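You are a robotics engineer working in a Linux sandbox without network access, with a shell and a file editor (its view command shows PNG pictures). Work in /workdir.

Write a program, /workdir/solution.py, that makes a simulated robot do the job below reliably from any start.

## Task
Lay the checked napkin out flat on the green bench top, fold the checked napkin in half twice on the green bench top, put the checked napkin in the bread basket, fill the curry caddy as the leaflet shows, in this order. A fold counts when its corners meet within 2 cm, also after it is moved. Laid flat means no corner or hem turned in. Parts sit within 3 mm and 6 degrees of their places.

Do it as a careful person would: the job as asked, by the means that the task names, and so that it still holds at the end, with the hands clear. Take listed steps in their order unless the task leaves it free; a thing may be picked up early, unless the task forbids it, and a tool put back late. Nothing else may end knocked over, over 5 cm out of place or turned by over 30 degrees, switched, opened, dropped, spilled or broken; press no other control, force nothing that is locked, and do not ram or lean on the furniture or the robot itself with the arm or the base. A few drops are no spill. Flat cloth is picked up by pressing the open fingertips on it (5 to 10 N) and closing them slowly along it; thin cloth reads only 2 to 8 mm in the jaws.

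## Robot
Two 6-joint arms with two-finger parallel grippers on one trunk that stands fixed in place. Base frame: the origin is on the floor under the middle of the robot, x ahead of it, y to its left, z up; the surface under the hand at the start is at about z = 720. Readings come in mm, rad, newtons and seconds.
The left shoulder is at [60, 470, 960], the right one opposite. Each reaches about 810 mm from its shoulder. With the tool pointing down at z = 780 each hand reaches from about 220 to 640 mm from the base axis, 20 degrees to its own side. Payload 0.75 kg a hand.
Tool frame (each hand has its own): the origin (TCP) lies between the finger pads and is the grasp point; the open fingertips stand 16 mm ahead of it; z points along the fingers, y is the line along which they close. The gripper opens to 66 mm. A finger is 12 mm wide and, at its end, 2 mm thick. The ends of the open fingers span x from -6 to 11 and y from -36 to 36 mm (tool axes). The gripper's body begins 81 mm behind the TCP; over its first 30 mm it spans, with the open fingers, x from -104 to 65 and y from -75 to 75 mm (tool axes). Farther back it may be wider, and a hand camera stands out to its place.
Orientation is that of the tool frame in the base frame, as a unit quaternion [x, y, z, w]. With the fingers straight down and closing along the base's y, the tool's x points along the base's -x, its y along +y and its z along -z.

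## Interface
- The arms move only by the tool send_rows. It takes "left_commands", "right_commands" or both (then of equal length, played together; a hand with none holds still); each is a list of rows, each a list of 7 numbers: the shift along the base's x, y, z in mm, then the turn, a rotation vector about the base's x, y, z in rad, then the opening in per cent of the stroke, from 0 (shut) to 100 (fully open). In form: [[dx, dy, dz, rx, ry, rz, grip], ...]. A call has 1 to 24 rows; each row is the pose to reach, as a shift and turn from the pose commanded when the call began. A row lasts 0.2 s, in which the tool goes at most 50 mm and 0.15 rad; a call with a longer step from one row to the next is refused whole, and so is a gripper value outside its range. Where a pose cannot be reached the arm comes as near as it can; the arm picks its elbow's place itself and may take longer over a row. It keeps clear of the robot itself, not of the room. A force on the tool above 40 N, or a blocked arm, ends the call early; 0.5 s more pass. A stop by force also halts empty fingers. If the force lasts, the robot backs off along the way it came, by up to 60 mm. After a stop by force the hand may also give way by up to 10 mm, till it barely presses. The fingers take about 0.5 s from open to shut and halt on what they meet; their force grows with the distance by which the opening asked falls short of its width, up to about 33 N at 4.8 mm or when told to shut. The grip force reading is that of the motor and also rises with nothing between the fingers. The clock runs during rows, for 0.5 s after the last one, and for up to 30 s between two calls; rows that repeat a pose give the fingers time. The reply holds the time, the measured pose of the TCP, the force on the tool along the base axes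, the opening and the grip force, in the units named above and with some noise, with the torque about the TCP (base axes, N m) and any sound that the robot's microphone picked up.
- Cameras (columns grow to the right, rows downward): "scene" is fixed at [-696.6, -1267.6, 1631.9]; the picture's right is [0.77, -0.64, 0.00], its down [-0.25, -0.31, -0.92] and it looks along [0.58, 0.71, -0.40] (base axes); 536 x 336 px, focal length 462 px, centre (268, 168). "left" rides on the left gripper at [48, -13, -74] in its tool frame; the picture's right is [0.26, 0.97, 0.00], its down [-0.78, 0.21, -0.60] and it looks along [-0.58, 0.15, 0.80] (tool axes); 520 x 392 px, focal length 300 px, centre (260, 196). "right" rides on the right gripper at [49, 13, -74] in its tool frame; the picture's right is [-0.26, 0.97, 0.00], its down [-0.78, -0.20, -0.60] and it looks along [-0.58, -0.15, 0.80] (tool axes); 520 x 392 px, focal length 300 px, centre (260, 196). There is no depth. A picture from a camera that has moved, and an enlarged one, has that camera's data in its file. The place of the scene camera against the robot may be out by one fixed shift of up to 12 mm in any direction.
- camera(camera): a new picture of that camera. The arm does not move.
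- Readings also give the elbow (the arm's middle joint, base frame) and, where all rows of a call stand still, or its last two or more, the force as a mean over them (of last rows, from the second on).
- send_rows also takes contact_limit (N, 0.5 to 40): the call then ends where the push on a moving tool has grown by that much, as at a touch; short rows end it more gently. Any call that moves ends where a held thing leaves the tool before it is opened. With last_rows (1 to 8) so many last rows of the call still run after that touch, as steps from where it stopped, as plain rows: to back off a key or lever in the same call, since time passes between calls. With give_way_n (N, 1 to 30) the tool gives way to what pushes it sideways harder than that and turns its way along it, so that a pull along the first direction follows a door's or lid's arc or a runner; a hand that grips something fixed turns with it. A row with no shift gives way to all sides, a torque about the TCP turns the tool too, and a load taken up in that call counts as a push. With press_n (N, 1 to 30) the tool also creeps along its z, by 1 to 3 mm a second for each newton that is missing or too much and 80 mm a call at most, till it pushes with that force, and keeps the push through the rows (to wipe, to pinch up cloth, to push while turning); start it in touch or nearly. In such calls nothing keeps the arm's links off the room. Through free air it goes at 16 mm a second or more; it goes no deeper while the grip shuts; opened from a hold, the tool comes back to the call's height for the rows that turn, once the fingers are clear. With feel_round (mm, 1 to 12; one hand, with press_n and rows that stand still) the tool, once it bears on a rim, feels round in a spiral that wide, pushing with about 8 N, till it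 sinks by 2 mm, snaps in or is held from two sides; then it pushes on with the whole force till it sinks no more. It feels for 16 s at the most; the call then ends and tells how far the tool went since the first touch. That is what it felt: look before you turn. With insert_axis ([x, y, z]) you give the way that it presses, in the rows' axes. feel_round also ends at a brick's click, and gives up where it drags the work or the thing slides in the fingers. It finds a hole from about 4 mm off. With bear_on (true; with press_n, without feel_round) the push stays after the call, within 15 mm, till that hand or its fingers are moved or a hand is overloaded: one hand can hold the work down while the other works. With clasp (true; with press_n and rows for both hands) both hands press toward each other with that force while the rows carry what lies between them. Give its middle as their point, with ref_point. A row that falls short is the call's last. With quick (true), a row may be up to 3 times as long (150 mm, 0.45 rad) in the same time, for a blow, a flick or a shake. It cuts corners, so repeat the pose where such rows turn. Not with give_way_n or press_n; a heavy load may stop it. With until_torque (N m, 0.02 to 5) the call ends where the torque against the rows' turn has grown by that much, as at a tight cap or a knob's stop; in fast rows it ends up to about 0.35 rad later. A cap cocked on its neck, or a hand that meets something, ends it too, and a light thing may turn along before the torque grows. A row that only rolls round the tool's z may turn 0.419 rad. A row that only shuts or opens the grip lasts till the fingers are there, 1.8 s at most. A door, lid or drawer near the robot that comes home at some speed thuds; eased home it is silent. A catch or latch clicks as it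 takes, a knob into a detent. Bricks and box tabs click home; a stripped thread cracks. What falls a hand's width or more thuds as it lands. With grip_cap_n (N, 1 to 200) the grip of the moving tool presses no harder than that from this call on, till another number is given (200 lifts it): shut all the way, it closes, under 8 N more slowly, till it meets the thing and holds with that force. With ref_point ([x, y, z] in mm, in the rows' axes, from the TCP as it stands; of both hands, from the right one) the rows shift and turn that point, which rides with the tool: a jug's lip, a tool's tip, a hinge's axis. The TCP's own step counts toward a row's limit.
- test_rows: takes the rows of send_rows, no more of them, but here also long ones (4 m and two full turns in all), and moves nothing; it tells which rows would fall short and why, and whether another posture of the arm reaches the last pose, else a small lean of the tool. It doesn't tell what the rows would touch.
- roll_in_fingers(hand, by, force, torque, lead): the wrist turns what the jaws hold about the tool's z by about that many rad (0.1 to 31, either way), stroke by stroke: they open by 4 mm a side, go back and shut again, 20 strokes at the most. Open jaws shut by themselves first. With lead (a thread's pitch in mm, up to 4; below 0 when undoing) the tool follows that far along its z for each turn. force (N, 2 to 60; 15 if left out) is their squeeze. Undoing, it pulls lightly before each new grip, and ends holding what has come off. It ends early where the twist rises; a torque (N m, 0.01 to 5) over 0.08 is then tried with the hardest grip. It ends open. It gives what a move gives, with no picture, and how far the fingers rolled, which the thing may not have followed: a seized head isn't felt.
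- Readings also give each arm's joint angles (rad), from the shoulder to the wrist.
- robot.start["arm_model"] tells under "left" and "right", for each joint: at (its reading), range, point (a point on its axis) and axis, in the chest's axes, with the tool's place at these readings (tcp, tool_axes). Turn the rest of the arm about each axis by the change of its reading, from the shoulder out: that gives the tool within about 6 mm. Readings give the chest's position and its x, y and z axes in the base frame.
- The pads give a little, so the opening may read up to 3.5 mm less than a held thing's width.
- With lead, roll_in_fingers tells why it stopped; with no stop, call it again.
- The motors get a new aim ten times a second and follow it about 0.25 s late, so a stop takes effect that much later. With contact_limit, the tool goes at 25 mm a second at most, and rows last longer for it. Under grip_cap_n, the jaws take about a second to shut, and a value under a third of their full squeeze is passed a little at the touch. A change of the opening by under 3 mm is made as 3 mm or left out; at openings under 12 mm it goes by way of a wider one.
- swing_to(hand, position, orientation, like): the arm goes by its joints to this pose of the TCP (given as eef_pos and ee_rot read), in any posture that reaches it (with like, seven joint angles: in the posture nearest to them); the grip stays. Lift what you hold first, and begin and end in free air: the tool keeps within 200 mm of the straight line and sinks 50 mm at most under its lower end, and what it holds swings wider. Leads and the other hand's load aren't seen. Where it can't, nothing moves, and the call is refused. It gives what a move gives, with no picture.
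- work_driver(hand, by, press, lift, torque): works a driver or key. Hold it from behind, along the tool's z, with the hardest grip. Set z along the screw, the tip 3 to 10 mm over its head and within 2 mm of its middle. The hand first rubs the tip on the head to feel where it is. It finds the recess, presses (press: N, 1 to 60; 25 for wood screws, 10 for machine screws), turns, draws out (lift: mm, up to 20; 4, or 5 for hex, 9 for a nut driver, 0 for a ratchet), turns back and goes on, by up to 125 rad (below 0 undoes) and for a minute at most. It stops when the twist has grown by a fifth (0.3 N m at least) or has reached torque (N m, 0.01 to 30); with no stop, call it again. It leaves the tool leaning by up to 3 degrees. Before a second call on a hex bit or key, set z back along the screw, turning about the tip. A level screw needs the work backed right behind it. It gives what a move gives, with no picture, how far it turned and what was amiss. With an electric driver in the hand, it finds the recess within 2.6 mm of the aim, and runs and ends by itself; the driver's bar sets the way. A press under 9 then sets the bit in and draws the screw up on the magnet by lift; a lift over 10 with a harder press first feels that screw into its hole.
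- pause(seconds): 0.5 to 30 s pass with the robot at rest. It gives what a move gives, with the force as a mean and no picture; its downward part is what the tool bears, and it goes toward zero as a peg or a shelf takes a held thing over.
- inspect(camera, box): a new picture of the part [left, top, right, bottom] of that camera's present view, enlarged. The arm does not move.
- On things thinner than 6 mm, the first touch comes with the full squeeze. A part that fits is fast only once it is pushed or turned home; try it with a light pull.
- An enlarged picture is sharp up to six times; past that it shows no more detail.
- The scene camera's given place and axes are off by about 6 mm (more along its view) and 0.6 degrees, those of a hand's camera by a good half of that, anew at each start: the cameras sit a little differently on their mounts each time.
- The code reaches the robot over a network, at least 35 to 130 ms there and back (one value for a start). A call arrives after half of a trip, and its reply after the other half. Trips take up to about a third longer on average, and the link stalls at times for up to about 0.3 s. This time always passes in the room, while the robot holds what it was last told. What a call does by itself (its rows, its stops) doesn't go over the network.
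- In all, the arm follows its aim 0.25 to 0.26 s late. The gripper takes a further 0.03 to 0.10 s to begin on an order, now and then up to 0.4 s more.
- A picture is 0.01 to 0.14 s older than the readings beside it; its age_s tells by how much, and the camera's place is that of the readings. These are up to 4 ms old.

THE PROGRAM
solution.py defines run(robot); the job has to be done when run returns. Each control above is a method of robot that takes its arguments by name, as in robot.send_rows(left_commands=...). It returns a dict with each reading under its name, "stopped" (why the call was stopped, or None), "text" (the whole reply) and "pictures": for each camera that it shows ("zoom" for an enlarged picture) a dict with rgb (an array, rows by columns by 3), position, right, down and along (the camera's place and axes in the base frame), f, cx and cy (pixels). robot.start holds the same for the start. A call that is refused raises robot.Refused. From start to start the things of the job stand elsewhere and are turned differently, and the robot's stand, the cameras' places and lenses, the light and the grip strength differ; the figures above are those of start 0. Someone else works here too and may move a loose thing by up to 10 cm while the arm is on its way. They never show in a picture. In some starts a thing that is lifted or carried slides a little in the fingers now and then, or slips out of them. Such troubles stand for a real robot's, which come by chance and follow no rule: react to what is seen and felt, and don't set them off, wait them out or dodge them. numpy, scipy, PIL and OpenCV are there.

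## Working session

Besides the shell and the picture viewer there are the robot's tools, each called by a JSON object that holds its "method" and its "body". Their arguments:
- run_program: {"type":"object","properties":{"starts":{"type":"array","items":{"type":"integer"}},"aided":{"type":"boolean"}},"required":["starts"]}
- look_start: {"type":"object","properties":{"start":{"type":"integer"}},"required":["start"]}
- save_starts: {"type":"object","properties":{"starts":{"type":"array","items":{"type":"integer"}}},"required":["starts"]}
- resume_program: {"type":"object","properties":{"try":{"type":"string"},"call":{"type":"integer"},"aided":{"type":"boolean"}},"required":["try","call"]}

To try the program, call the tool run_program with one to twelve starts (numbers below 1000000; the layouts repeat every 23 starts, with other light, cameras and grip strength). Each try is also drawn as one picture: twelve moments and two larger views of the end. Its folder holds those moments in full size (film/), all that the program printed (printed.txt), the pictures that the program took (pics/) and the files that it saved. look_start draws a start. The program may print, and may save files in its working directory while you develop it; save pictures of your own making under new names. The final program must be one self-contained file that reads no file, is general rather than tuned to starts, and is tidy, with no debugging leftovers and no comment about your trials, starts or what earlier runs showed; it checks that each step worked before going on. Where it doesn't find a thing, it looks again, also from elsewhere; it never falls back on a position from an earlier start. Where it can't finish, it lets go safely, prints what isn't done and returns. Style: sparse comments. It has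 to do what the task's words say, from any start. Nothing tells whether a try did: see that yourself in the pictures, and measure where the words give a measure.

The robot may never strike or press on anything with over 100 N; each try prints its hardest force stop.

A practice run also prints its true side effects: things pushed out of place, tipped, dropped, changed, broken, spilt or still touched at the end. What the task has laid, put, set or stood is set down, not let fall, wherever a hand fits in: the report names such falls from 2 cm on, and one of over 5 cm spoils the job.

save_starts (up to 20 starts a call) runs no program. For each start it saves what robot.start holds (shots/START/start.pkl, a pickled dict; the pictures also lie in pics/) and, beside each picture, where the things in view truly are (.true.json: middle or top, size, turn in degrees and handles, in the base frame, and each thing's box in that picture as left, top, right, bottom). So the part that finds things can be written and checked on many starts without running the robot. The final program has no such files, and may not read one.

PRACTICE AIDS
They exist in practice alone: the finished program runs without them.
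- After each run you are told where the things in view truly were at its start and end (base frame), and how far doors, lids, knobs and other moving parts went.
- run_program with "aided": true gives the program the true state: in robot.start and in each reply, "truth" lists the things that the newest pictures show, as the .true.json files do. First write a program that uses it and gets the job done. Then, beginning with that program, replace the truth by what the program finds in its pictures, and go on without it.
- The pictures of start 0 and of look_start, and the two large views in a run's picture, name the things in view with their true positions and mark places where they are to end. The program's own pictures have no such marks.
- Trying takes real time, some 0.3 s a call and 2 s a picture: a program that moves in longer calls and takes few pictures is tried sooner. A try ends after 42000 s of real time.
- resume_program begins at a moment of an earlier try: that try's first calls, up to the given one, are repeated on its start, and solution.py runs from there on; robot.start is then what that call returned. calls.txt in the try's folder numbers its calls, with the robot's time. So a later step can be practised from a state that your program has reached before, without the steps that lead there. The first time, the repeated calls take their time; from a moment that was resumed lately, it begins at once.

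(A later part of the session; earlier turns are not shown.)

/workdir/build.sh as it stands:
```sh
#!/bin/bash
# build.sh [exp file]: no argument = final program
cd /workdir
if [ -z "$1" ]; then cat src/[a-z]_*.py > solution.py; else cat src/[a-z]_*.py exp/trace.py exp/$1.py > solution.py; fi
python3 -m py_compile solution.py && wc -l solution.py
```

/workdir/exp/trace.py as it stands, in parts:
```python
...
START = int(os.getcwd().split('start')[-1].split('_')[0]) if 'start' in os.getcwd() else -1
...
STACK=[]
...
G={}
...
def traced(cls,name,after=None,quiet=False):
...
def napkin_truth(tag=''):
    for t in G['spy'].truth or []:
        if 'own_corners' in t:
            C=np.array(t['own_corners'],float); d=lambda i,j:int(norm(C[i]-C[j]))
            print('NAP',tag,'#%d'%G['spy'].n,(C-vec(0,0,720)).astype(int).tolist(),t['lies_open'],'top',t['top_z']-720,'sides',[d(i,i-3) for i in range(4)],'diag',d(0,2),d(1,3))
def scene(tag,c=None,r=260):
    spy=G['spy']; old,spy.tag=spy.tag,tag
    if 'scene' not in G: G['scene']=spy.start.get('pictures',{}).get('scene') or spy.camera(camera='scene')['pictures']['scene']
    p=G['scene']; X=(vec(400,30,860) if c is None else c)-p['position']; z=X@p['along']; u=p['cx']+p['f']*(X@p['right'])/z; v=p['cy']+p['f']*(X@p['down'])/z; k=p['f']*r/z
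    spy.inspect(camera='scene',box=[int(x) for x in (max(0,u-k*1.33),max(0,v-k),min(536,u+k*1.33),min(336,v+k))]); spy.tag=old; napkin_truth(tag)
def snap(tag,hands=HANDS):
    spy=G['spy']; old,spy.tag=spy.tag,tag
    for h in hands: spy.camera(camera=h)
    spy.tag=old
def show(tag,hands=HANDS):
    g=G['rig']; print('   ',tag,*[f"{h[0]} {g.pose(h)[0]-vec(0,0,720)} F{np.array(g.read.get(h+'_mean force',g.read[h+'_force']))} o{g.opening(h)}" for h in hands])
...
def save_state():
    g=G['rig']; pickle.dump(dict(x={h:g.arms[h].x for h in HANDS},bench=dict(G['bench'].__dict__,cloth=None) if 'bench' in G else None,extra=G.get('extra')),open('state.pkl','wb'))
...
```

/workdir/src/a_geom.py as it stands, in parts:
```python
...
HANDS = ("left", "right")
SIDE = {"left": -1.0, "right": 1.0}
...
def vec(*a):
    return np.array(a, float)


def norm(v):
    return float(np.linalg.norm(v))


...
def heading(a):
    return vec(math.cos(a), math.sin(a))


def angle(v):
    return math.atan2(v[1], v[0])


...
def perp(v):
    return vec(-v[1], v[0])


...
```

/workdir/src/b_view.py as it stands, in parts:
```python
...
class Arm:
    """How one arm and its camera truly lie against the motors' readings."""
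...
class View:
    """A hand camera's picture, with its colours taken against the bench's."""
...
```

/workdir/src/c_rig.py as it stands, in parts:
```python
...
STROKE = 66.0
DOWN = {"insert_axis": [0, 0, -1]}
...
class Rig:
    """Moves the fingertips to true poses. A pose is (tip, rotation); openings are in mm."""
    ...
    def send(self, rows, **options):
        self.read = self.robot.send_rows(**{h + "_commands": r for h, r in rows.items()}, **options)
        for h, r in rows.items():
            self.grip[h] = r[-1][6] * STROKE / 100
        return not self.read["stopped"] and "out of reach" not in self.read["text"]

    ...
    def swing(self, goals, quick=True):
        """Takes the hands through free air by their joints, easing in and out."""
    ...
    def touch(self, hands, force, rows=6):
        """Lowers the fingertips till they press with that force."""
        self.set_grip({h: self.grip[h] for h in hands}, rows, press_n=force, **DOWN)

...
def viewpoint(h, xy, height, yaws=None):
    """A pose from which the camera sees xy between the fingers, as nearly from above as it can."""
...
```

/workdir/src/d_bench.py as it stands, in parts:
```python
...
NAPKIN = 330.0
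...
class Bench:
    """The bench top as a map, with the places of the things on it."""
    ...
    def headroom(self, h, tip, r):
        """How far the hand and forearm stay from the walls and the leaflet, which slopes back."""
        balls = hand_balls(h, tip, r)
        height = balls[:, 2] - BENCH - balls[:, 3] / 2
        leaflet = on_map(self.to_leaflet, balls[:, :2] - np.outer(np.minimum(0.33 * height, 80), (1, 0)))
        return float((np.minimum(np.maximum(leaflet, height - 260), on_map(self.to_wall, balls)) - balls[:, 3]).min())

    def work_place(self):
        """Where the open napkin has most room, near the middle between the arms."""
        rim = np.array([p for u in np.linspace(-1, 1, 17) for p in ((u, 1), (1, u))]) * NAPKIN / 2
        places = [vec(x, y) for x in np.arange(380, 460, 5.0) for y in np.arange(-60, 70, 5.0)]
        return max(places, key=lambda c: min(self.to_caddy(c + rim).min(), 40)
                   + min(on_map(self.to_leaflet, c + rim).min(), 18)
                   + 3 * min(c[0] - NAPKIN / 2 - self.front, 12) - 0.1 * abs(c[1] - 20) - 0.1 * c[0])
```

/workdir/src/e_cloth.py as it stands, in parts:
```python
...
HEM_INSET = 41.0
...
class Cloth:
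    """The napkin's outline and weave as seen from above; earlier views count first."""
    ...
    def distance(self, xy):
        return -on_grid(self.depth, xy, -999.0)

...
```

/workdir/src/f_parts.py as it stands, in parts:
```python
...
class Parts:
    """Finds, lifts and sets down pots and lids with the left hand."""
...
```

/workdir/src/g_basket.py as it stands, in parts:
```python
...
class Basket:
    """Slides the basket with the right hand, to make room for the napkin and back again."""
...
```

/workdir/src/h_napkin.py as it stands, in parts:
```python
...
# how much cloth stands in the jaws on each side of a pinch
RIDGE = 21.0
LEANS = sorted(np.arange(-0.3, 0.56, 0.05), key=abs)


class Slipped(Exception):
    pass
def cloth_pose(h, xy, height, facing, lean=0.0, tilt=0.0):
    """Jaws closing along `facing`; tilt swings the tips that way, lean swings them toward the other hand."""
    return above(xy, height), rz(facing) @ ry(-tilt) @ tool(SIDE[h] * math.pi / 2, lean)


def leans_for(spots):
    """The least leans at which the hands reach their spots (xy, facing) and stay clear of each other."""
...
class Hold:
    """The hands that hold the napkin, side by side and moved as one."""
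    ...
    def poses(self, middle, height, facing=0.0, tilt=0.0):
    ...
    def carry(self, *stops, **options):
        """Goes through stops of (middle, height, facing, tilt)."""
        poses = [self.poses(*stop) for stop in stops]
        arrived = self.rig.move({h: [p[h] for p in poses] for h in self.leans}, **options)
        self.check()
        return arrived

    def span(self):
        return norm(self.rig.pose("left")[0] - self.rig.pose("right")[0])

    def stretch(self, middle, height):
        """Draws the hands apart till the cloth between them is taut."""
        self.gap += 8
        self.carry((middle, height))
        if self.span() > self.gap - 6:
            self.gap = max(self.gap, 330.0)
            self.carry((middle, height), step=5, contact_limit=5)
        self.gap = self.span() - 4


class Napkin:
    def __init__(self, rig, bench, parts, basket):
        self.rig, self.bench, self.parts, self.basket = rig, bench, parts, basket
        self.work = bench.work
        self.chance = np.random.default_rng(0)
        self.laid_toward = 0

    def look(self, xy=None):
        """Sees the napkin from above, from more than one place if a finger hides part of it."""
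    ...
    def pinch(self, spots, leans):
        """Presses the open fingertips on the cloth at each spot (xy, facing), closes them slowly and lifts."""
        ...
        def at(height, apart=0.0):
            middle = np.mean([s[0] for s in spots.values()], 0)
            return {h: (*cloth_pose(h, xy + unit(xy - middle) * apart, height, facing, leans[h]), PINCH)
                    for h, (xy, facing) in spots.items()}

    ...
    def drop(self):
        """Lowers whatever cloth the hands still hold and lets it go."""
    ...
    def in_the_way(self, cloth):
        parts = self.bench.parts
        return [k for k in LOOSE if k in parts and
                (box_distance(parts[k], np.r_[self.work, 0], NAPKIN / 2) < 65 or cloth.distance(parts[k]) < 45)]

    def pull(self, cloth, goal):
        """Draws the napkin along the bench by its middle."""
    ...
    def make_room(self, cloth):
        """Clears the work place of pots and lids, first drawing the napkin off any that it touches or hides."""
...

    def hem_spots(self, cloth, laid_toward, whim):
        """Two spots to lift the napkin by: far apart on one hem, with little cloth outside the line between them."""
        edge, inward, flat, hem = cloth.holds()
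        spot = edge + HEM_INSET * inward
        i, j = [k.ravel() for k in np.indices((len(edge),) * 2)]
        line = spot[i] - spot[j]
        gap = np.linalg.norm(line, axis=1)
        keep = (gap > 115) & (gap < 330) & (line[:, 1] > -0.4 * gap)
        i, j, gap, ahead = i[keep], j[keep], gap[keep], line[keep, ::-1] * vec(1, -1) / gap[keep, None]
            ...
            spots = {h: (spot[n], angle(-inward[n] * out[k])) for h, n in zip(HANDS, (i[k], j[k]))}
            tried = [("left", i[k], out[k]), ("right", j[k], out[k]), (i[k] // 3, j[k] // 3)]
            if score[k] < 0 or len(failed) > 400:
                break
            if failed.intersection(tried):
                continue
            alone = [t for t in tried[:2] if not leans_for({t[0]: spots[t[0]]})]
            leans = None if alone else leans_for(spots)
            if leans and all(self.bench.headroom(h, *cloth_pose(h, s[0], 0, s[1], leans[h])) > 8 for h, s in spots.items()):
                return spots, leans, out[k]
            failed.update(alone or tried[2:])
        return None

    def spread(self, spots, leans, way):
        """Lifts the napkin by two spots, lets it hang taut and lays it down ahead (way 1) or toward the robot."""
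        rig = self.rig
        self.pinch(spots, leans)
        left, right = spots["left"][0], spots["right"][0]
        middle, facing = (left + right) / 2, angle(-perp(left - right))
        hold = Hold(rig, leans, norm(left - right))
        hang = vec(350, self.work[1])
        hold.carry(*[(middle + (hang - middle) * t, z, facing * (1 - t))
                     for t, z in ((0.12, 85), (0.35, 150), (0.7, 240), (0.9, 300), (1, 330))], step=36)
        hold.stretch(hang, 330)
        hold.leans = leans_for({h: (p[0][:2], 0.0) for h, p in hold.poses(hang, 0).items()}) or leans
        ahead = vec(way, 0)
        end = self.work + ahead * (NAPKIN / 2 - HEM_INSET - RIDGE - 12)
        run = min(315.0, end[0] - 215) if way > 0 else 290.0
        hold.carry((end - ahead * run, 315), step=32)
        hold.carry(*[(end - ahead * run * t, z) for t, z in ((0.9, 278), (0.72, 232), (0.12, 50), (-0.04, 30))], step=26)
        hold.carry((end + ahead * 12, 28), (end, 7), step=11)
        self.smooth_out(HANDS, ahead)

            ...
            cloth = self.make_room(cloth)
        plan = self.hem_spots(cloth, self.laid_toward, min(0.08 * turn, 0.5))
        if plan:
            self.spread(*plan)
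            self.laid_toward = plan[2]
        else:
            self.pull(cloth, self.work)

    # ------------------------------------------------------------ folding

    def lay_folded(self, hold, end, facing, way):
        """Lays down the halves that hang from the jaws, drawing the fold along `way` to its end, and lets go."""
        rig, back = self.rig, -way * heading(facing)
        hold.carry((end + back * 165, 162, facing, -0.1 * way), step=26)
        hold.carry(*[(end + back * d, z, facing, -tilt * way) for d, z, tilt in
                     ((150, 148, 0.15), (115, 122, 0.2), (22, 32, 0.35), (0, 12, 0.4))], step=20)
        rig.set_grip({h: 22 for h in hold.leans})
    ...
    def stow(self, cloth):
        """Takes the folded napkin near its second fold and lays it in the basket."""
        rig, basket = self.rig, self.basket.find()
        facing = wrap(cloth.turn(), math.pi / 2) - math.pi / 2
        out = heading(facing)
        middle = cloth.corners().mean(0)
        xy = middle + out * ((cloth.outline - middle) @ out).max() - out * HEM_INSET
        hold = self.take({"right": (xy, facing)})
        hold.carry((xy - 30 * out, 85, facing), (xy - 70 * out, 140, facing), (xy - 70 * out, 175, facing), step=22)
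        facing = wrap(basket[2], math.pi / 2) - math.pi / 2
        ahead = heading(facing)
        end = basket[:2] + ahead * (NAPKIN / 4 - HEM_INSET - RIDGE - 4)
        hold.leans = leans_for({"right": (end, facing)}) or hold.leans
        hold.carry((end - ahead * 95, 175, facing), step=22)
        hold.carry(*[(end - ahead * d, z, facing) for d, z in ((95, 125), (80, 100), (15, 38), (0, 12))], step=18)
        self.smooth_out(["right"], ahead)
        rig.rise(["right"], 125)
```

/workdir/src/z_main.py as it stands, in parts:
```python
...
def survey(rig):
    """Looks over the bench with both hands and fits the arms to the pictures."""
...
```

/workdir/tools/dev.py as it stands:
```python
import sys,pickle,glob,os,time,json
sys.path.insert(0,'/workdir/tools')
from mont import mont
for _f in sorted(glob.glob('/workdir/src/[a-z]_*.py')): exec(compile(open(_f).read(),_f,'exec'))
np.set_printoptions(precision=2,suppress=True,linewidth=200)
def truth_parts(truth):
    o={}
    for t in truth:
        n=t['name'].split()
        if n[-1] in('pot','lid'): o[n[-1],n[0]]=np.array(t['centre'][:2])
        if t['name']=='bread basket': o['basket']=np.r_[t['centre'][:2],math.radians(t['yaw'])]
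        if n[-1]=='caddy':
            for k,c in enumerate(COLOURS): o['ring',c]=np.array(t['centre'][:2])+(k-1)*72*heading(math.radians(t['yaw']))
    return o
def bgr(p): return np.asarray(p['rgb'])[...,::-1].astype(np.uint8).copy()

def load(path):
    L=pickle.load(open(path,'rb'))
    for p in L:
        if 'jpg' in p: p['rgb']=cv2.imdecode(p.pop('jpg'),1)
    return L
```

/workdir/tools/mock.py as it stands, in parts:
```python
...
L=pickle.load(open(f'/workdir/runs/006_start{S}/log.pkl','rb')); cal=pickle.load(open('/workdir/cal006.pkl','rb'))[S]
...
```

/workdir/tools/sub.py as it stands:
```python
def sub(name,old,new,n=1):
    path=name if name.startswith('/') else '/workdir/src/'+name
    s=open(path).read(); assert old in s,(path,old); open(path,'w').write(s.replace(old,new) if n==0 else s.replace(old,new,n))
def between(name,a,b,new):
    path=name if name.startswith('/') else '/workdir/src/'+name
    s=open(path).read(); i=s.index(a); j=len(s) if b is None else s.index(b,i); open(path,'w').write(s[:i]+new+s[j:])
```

```bash
cd /workdir && python3 - <<'E'
import sys; sys.path.insert(0,'tools')
from sub import *
between('h_napkin.py',"    def stretch(self, middle, height):","class Napkin:",'''    def stretch(self, stop, most):
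        """Draws the hands apart till the cloth between them is taut."""
        self.gap += 8
        self.carry(stop)
        if self.span() > self.gap - 6 and self.gap < most:
            self.gap = most
            self.carry(stop, step=5, contact_limit=5)
        self.gap = self.span() - 4


''')
between('h_napkin.py',"    def spread(self, spots, leans, way):","    # ------------------------------------------------------------ folding",'''    def lobe_spots(self, cloth):
        """Two spots on opposite sides of a heap, across its narrowest part that both hands can get at."""
        options = []
        for facing in np.arange(-1.5, 1.51, 0.15):
            ahead = heading(facing)
            inner = cloth.points[(cloth.distance(cloth.points) < -16) & (cloth.distance(cloth.points + 30 * ahead) < -5)
                                 & (cloth.distance(cloth.points - 30 * ahead) < -5)]
            if len(inner):
                out, aside = (inner - cloth.middle) @ perp(ahead), abs((inner - cloth.middle) @ ahead)
                left, right = inner[np.argmax(out - 0.5 * aside)], inner[np.argmax(-out - 0.5 * aside)]
                options.append((np.ptp(cloth.outline @ perp(ahead)), len(options), left, right))
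        for *_, left, right in sorted(options):
            facing = angle(-perp(left - right))
            spots = {"left": (left, facing), "right": (right, facing)}
            leans = norm(left - right) > 110 and leans_for(spots)
            if leans and self.has_headroom(spots, leans):
                return spots, leans
        return None

    def widen(self, spots, leans):
        """Draws two opposite sides of a heap apart, close over the bench."""
        self.pinch(spots, leans)
        hold, facing = Hold(self.rig, leans, norm(spots["left"][0] - spots["right"][0])), spots["left"][1]
        facing = np.clip(facing, -0.8, 0.8)
        hold.carry((self.work, 40, facing), step=25)
        hold.stretch((self.work, 40, facing), min(280 / math.cos(facing), 360))
        self.drop()

    def spread(self, spots, leans, way):
        """Lifts the napkin by two spots, lets it hang taut and lays it down ahead (way 1) or toward the robot."""
        self.pinch(spots, leans)
        left, right = spots["left"][0], spots["right"][0]
        middle, facing = (left + right) / 2, angle(-perp(left - right))
        hold = Hold(self.rig, leans, norm(left - right))
        hang = vec(350, self.work[1])
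        hold.carry(*[(middle + (hang - middle) * t, z, facing * (1 - t))
                     for t, z in ((0.12, 85), (0.35, 150), (0.7, 240), (0.9, 300), (1, 330))], step=36)
        hold.stretch((hang, 330), 330)
        hold.leans = leans_for({h: (p[0][:2], 0.0) for h, p in hold.poses(hang, 0).items()}) or leans
        self.shake(hold, hang)
        ahead = vec(way, 0)
        end = vec(max(self.work[0], 412) if way > 0 else self.work[0], self.work[1]) + ahead * LAY_END
        first = end - ahead * (min(250.0, end[0] - 222) if way > 0 else 250.0)
        hold.carry((first, 305), step=32)
        hold.carry((first + ahead * 14, 268), (first + ahead * 60, 222), (end - ahead * 5, 75), (end + ahead * 25, 54), step=26)
        hold.carry((end, 6), step=12)
        self.smooth_out(HANDS, ahead, DRAW)

    def shake(self, hold, hang):
        for _ in range(2):
            hold.carry(*[(hang + (x, 0), 330) for x in (45, -45, 45, -45, 0, 0)], step=100, quick=True)

    def smooth_out(self, hands, ahead, draw):
        """Opens the fingers while they press, which lays out the pinched ridge, and draws the slack after them."""
        self.rig.touch(hands, 5, 5)
        steps = [(w / 2 + draw * t, w) for w, t in ((14, 0), (28, 0.1), (42, 0.2), (54, 0.3), (54, 0.55), (54, 0.8), (54, 1))]
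        self.rig.send({h: [[*(ahead * d), 0, 0, 0, 0, w * 100 / STROKE] for d, w in steps] for h in hands}, press_n=5, **DOWN)

    def unfold(self, cloth, turn):
        if self.in_the_way(cloth):
            cloth = self.make_room(cloth)
        heap = cloth.area < 0.42 and turn < self.widenings and self.lobe_spots(cloth)
        plan = not heap and self.hem_spots(cloth, self.laid_toward, min(0.08 * turn, 0.5))
        if heap:
            self.widen(*heap)
        elif plan:
            self.spread(*plan)
            self.laid_toward = plan[2]
        else:
            self.pull(cloth, self.work)

''')
sub('h_napkin.py',"""            if leans and all(self.bench.headroom(h, *cloth_pose(h, s[0], 0, s[1], leans[h])) > 8 for h, s in spots.items()):""","""            if leans and self.has_headroom(spots, leans):""")
sub('h_napkin.py',"""    def hem_spots(self""","""    def has_headroom(self, spots, leans):
        return all(self.bench.headroom(h, *cloth_pose(h, xy, 0, facing, leans[h])) > 8 for h, (xy, facing) in spots.items())

    def hem_spots(self""")
sub('h_napkin.py',"""RIDGE = 21.0
""","""RIDGE = 21.0
# how far the open fingers draw a hem after laying it, and how far from the napkin's middle they come down
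DRAW = 55.0
LAY_END = NAPKIN / 2 - HEM_INSET - RIDGE - DRAW
""")
sub('h_napkin.py','self.smooth_out(["right"], ahead)','self.smooth_out(["right"], ahead, 8)')
sub('d_bench.py',"np.arange(380, 460, 5.0)","np.arange(395, 460, 5.0)")
E
cat > exp/t4.py <<'E'
traced(Napkin,'widen'); traced(Napkin,'lobe_spots')
_lay=Napkin.lay_folded
def lay(self,hold,*a):
    scene('hang2'); _lay(self,hold,*a)
Napkin.lay_folded=lay
_move=Rig.move
def move(self,goals,*a,**k):
    if STACK[-1:]==['pinch'] and 'fold' in ''.join(STACK) and len(next(iter(goals.values())))==3: snap('near',list(goals))
    return _move(self,goals,*a,**k)
Rig.move=move
_shake=Napkin.shake
def shake(self,hold,hang):
    if START%2 and G['area']>.6: _shake(self,hold,hang); scene('shaken')
Napkin.shake=shake
_so=Napkin.smooth_out
def so(self,hands,*a):
    snap('low',hands); _so(self,hands,*a); show('drawn',hands)
Napkin.smooth_out=so
def true_open():
    return [t['lies_open'] for t in G['spy'].truth if 'own_corners' in t][0]
def body(rig):
    G['bench']=bench=survey(rig); print('survey t=%.0f'%G['spy'].t,len(bench.parts),bench.front,bench.work,bench.basket); save_state()
    parts=Parts(rig,bench); basket=Basket(rig,bench); nap=Napkin(rig,bench,parts,basket)
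    nap.widenings=1 if START%3==0 else 2
    G['limit']=380
    cloth=nap.look(); basket.make_room(nap.work,cloth); cloth=nap.make_room(cloth); save_state()
    for turn in range(12):
        if true_open()>.965 or G['spy'].t>255: break
        G['area']=cloth.area
        try: nap.unfold(cloth,turn)
        except Slipped: nap.drop()
        cloth=nap.look()
    if true_open()<.9: return
    for f in (nap.first_fold,nap.second_fold):
        f(cloth); cloth=nap.look()
    nap.stow(cloth); rig.swing({'right':viewpoint('right',bench.basket[:2],400)}); snap('end',['right']); napkin_truth('end')
E
cat > exp/m1.py <<'E'
traced(Napkin,'widen'); traced(Napkin,'lobe_spots')
def body(rig):
    G['bench']=bench=survey(rig)
    parts=Parts(rig,bench); basket=Basket(rig,bench); nap=Napkin(rig,bench,parts,basket); nap.widenings=1
    cloth=nap.look(); nap.make_room=lambda c:c; nap.unfold(cloth,0)
    w=bench.work
    for way in (1,-1):
        sp={h:(w+(124*way,-140*SIDE[h]),0.) for h in HANDS}; nap.spread(sp,leans_for(sp),way)
E
./build.sh m1 && for s in 0 1 2 3 4 5 6 7 8 9 10 11; do echo == $s; python3 tools/mock.py $s 2>&1 | cut -c1-220 | head -4; grep -E "lobe_spots|Error" /tmp/mock_start$s/log.txt; done
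```

```text
1685 solution.py
== 0
mock time 82.80000000000005
 lobe_spots #26-26 t=13 (Cloth(0.28)) -> ({left:([328. 224.] -0.30) right:([266.  24.] -0.30)} {left:0.10 right:0.10})
== 1
MOCK near limit right [ 555.5 -142.7  736. ] [ 0.6  1.2  0.6 -0.   1.3 -1. ] ['spread'] ['<module>', 'run', 'body', 'w', 'spread']
mock time 99.60000000000002
 lobe_spots #23-23 t=12 (Cloth(0.37)) -> None
== 2
mock time 81.20000000000005
 lobe_spots #23-23 t=12 (Cloth(0.21)) -> ({left:([420. 120.] -0.30) right:([386.  12.] -0.30)} {left:0.50 right:0.45})
== 3
mock time 80.00000000000004
 lobe_spots #23-23 t=11 (Cloth(0.22)) -> ({left:([378.  96.] 0.33) right:([420. -26.] 0.33)} {left:0.30 right:0.50})
== 4
mock time 84.10000000000004
 lobe_spots #23-23 t=12 (Cloth(0.22)) -> ({left:([486. 128.] -0.77) right:([388.  26.] -0.77)} {left:0.35 right:0.40})
== 5
mock time 81.50000000000006
 lobe_spots #26-26 t=13 (Cloth(0.29)) -> ({left:([384. 178.] 0.27) right:([422.  40.] 0.27)} {left:0.20 right:0.50})
== 6
mock time 80.40000000000005
 lobe_spots #23-23 t=12 (Cloth(0.28)) -> ({left:([500. 164.] -0.15) right:([478.  18.] -0.15)} {left:0.30 right:0.40})
== 7
MOCK near limit left [536.2 112.9 736. ] [ 0.7  1.3  0.5 -0.1  1.4 -0.9] ['spread'] ['<module>', 'run', 'body', 'w', 'spread']
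mock time 84.50000000000003
 lobe_spots #23-23 t=11 (Cloth(0.18)) -> ({left:([412.  94.] -0.67) right:([334.  -4.] -0.67)} {left:0.50 right:0.35})
== 8
MOCK near limit right [ 546.1 -135.8  736. ] [ 0.6  1.2  0.6  0.   1.4 -1. ] ['spread'] ['<module>', 'run', 'body', 'w', 'spread']
mock time 80.60000000000002
 lobe_spots #23-23 t=11 (Cloth(0.29)) -> ({left:([540. 188.] -0.47) right:([450.  10.] -0.47)} {left:0.10 right:0.20})
== 9
MOCK near limit right [ 547.4 -144.5  736. ] [ 0.6  1.2  0.6 -0.1  1.4 -1.1] ['spread'] ['<module>', 'run', 'body', 'w', 'spread']
mock time 83.60000000000002
 lobe_spots #23-23 t=11 (Cloth(0.30)) -> ({left:([534. 142.] -1.10) right:([386.  66.] -1.10)} {left:0.05 right:0.45})
== 10
mock time 79.60000000000004
 lobe_spots #23-23 t=11 (Cloth(0.26)) -> ({left:([498. 204.] -0.41) right:([408.  -4.] -0.41)} {left:0.05 right:0.05})
== 11
mock time 82.20000000000003
 lobe_spots #23-23 t=11 (Cloth(0.27)) -> ({left:([534. 186.] -0.86) right:([398.  70.] -0.86)} {left:0.15 right:0.30})
```

```bash
cd /workdir && python3 - <<'E'
import sys; sys.path.insert(0,'tools')
from sub import *
sub('h_napkin.py',"""        hold.leans = leans_for({h: (p[0][:2], 0.0) for h, p in hold.poses(hang, 0).items()}) or leans
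        self.shake(hold, hang)
""","""        self.shake(hold, hang)
""")
sub('h_napkin.py',"""        first = end - ahead""","""        farthest = end + ahead * (DRAW + 35) if way > 0 else hang
        hold.leans = leans_for({h: (p[0][:2], 0.0) for h, p in hold.poses(farthest, 0).items()}) or leans
        first = end - ahead""")
E
cat >> tools/dev.py <<'E'
def run_state(d):
    S=load(d+'/state.pkl'); arms={h:Arm(h) for h in HANDS}
    for h in HANDS: arms[h].x=S['x'][h]
    b=Bench.__new__(Bench); b.__dict__=S['bench']; return arms,b
def looks(d):
    """(Cloth, napkin truth, zoom pic, views) of every Napkin.look picture pair"""
    arms,b=run_state(d); L=load(d+'/log.pkl'); out=[]
    for p,q in zip(L,L[1:]):
        if p['cam']=='left' and p['tag'].endswith('look') and p['f']<310 and q['f']>310 and q['cam']=='left':
            w=View(arms['left'],p); z=View(arms['left'],q,w.tint); T=[t for t in q['truth'] or [] if 'own_corners' in t]
            out.append((Cloth([z,w],b),T[0] if T else None,q,[z,w]))
    return out
E
python3 - <<'E'
import sys; sys.path.insert(0,'tools')
from dev import *
d='runs/019_start1'; arms,b=run_state(d); c=looks(d)[0][0]; print(c.area,c.hidden)
n=Napkin(None,b,None,None); print(n.lobe_spots(c))
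for xy in ((590,-30),(600,60),(570,140),(560,0)):
  for f in (-1,-.5,0,.5,1):
    print(xy,f,[leans_for({h:(vec(*xy),f)}) for h in HANDS],[round(b.headroom(h,*cloth_pose(h,vec(*xy),0,f,.2))) for h in HANDS])
E
./build.sh m1 && for s in 1 7 8 9; do echo == $s; python3 tools/mock.py $s 2>&1 | cut -c1-220 | head -4; done
```

```text
0.343030303030303 [624.11  37.16]
None
(590, -30) -1 [None, None] [52, 68]
(590, -30) -0.5 [None, None] [50, 63]
(590, -30) 0 [None, None] [41, 53]
(590, -30) 0.5 [None, None] [62, 68]
(590, -30) 1 [None, None] [70, 69]
(600, 60) -1 [None, None] [-3, 12]
(600, 60) -0.5 [None, None] [-17, -4]
(600, 60) 0 [None, None] [6, 14]
(600, 60) 0.5 [None, None] [18, 15]
(600, 60) 1 [{'left': np.float64(0.5499999999999998)}, None] [-2, -13]
(570, 140) -1 [None, None] [8, 23]
(570, 140) -0.5 [None, None] [17, 27]
(570, 140) 0 [{'left': np.float64(0.2999999999999999)}, None] [40, 37]
(570, 140) 0.5 [{'left': np.float64(0.1499999999999999)}, None] [25, 13]
(570, 140) 1 [{'left': np.float64(0.1499999999999999)}, None] [23, 8]
(560, 0) -1 [None, None] [60, 76]
(560, 0) -0.5 [None, None] [46, 61]
(560, 0) 0 [None, None] [51, 62]
(560, 0) 0.5 [None, None] [77, 77]
(560, 0) 1 [None, None] [65, 58]
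1686 solution.py
== 1
mock time 98.80000000000003
== 7
mock time 82.60000000000004
== 8
mock time 80.20000000000002
== 9
mock time 83.20000000000002
```

```bash
cd /workdir && grep -h survey runs/019_start{0,1,2,3,4,5,6,7,8,9,10,11}/log.txt; python3 - <<'E'
import sys; sys.path.insert(0,'tools')
from sub import *
sub('d_bench.py',"3 * min(c[0] - NAPKIN / 2 - self.front, 12)","3 * min(c[0] - NAPKIN / 2 - self.front, 4)")
between('h_napkin.py',"        heap = cloth.area < 0.42","    # ------------------------------------------------------------ folding",'''        heaped = cloth.area < 0.42 and self.widenings > 0
        plan = self.lobe_spots(cloth) if heaped else self.hem_spots(cloth, self.laid_toward, min(0.08 * turn, 0.5))
        if not plan:
            self.pull(cloth, self.work)
        elif heaped:
            self.widenings -= 1
            self.widen(*plan)
        else:
            self.spread(*plan)
            self.laid_toward = plan[2]

''')
E
./build.sh t4; for s in 1 6; do python3 tools/mock.py $s 2>&1 | cut -c1-220 | head -4; tail -3 /tmp/mock_start$s/log.txt; done
```

```text
survey t=12 8 160.0 [380.  20.] [ 427.2 -254.2    1.7]
survey t=12 9 248.0 [425.  20.] [ 424.9 -246.9    0.4]
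survey t=12 9 200.0 [380.  20.] [ 486.4 -250.2   -0.6]
survey t=12 9 196.0 [380.  20.] [ 480.5 -323.5    1. ]
survey t=13 9 248.0 [425.  20.] [ 417.2 -269.8    0.2]
survey t=13 9 160.0 [380.  20.] [ 413.4 -228.     0.1]
survey t=14 9 200.0 [380.  20.] [ 442.6 -191.9    1.9]
survey t=12 9 200.0 [380. -50.] [ 370.1 -236.9    0.4]
survey t=14 9 252.0 [430.  20.] [ 390.7 -232.1    0. ]
survey t=13 9 256.0 [435.  20.] [ 540.2 -322.1    1. ]
survey t=13 9 244.0 [425.  10.] [ 519.8 -202.1    0.6]
survey t=14 9 188.0 [380.   0.] [ 439.8 -285.4    0.2]
1715 solution.py
mock time 268.59999999999974
     seen [[396, 80], [458, -66], [646, 84], [580, 202]] box [204.8 282.3] gaps [46.7 54.2 65.2 12.6]
 make_room #60-312 t=269 (Cloth(0.37)) -> Cloth(0.37)
END t=269 real 60
mock time 287.59999999999957
NAP look #312 [[280, 200, 1], [280, -100, 1], [580, -100, 1], [580, 200, 1]] 0.28 top 67.0 sides [300, 300, 300, 300] diag 424 424
     seen [[320, 9], [461, -26], [570, 139], [347, 154]] box [215.6 233.3] gaps [18.1 59.1 24.6 68.6]
END t=288 real 39
```

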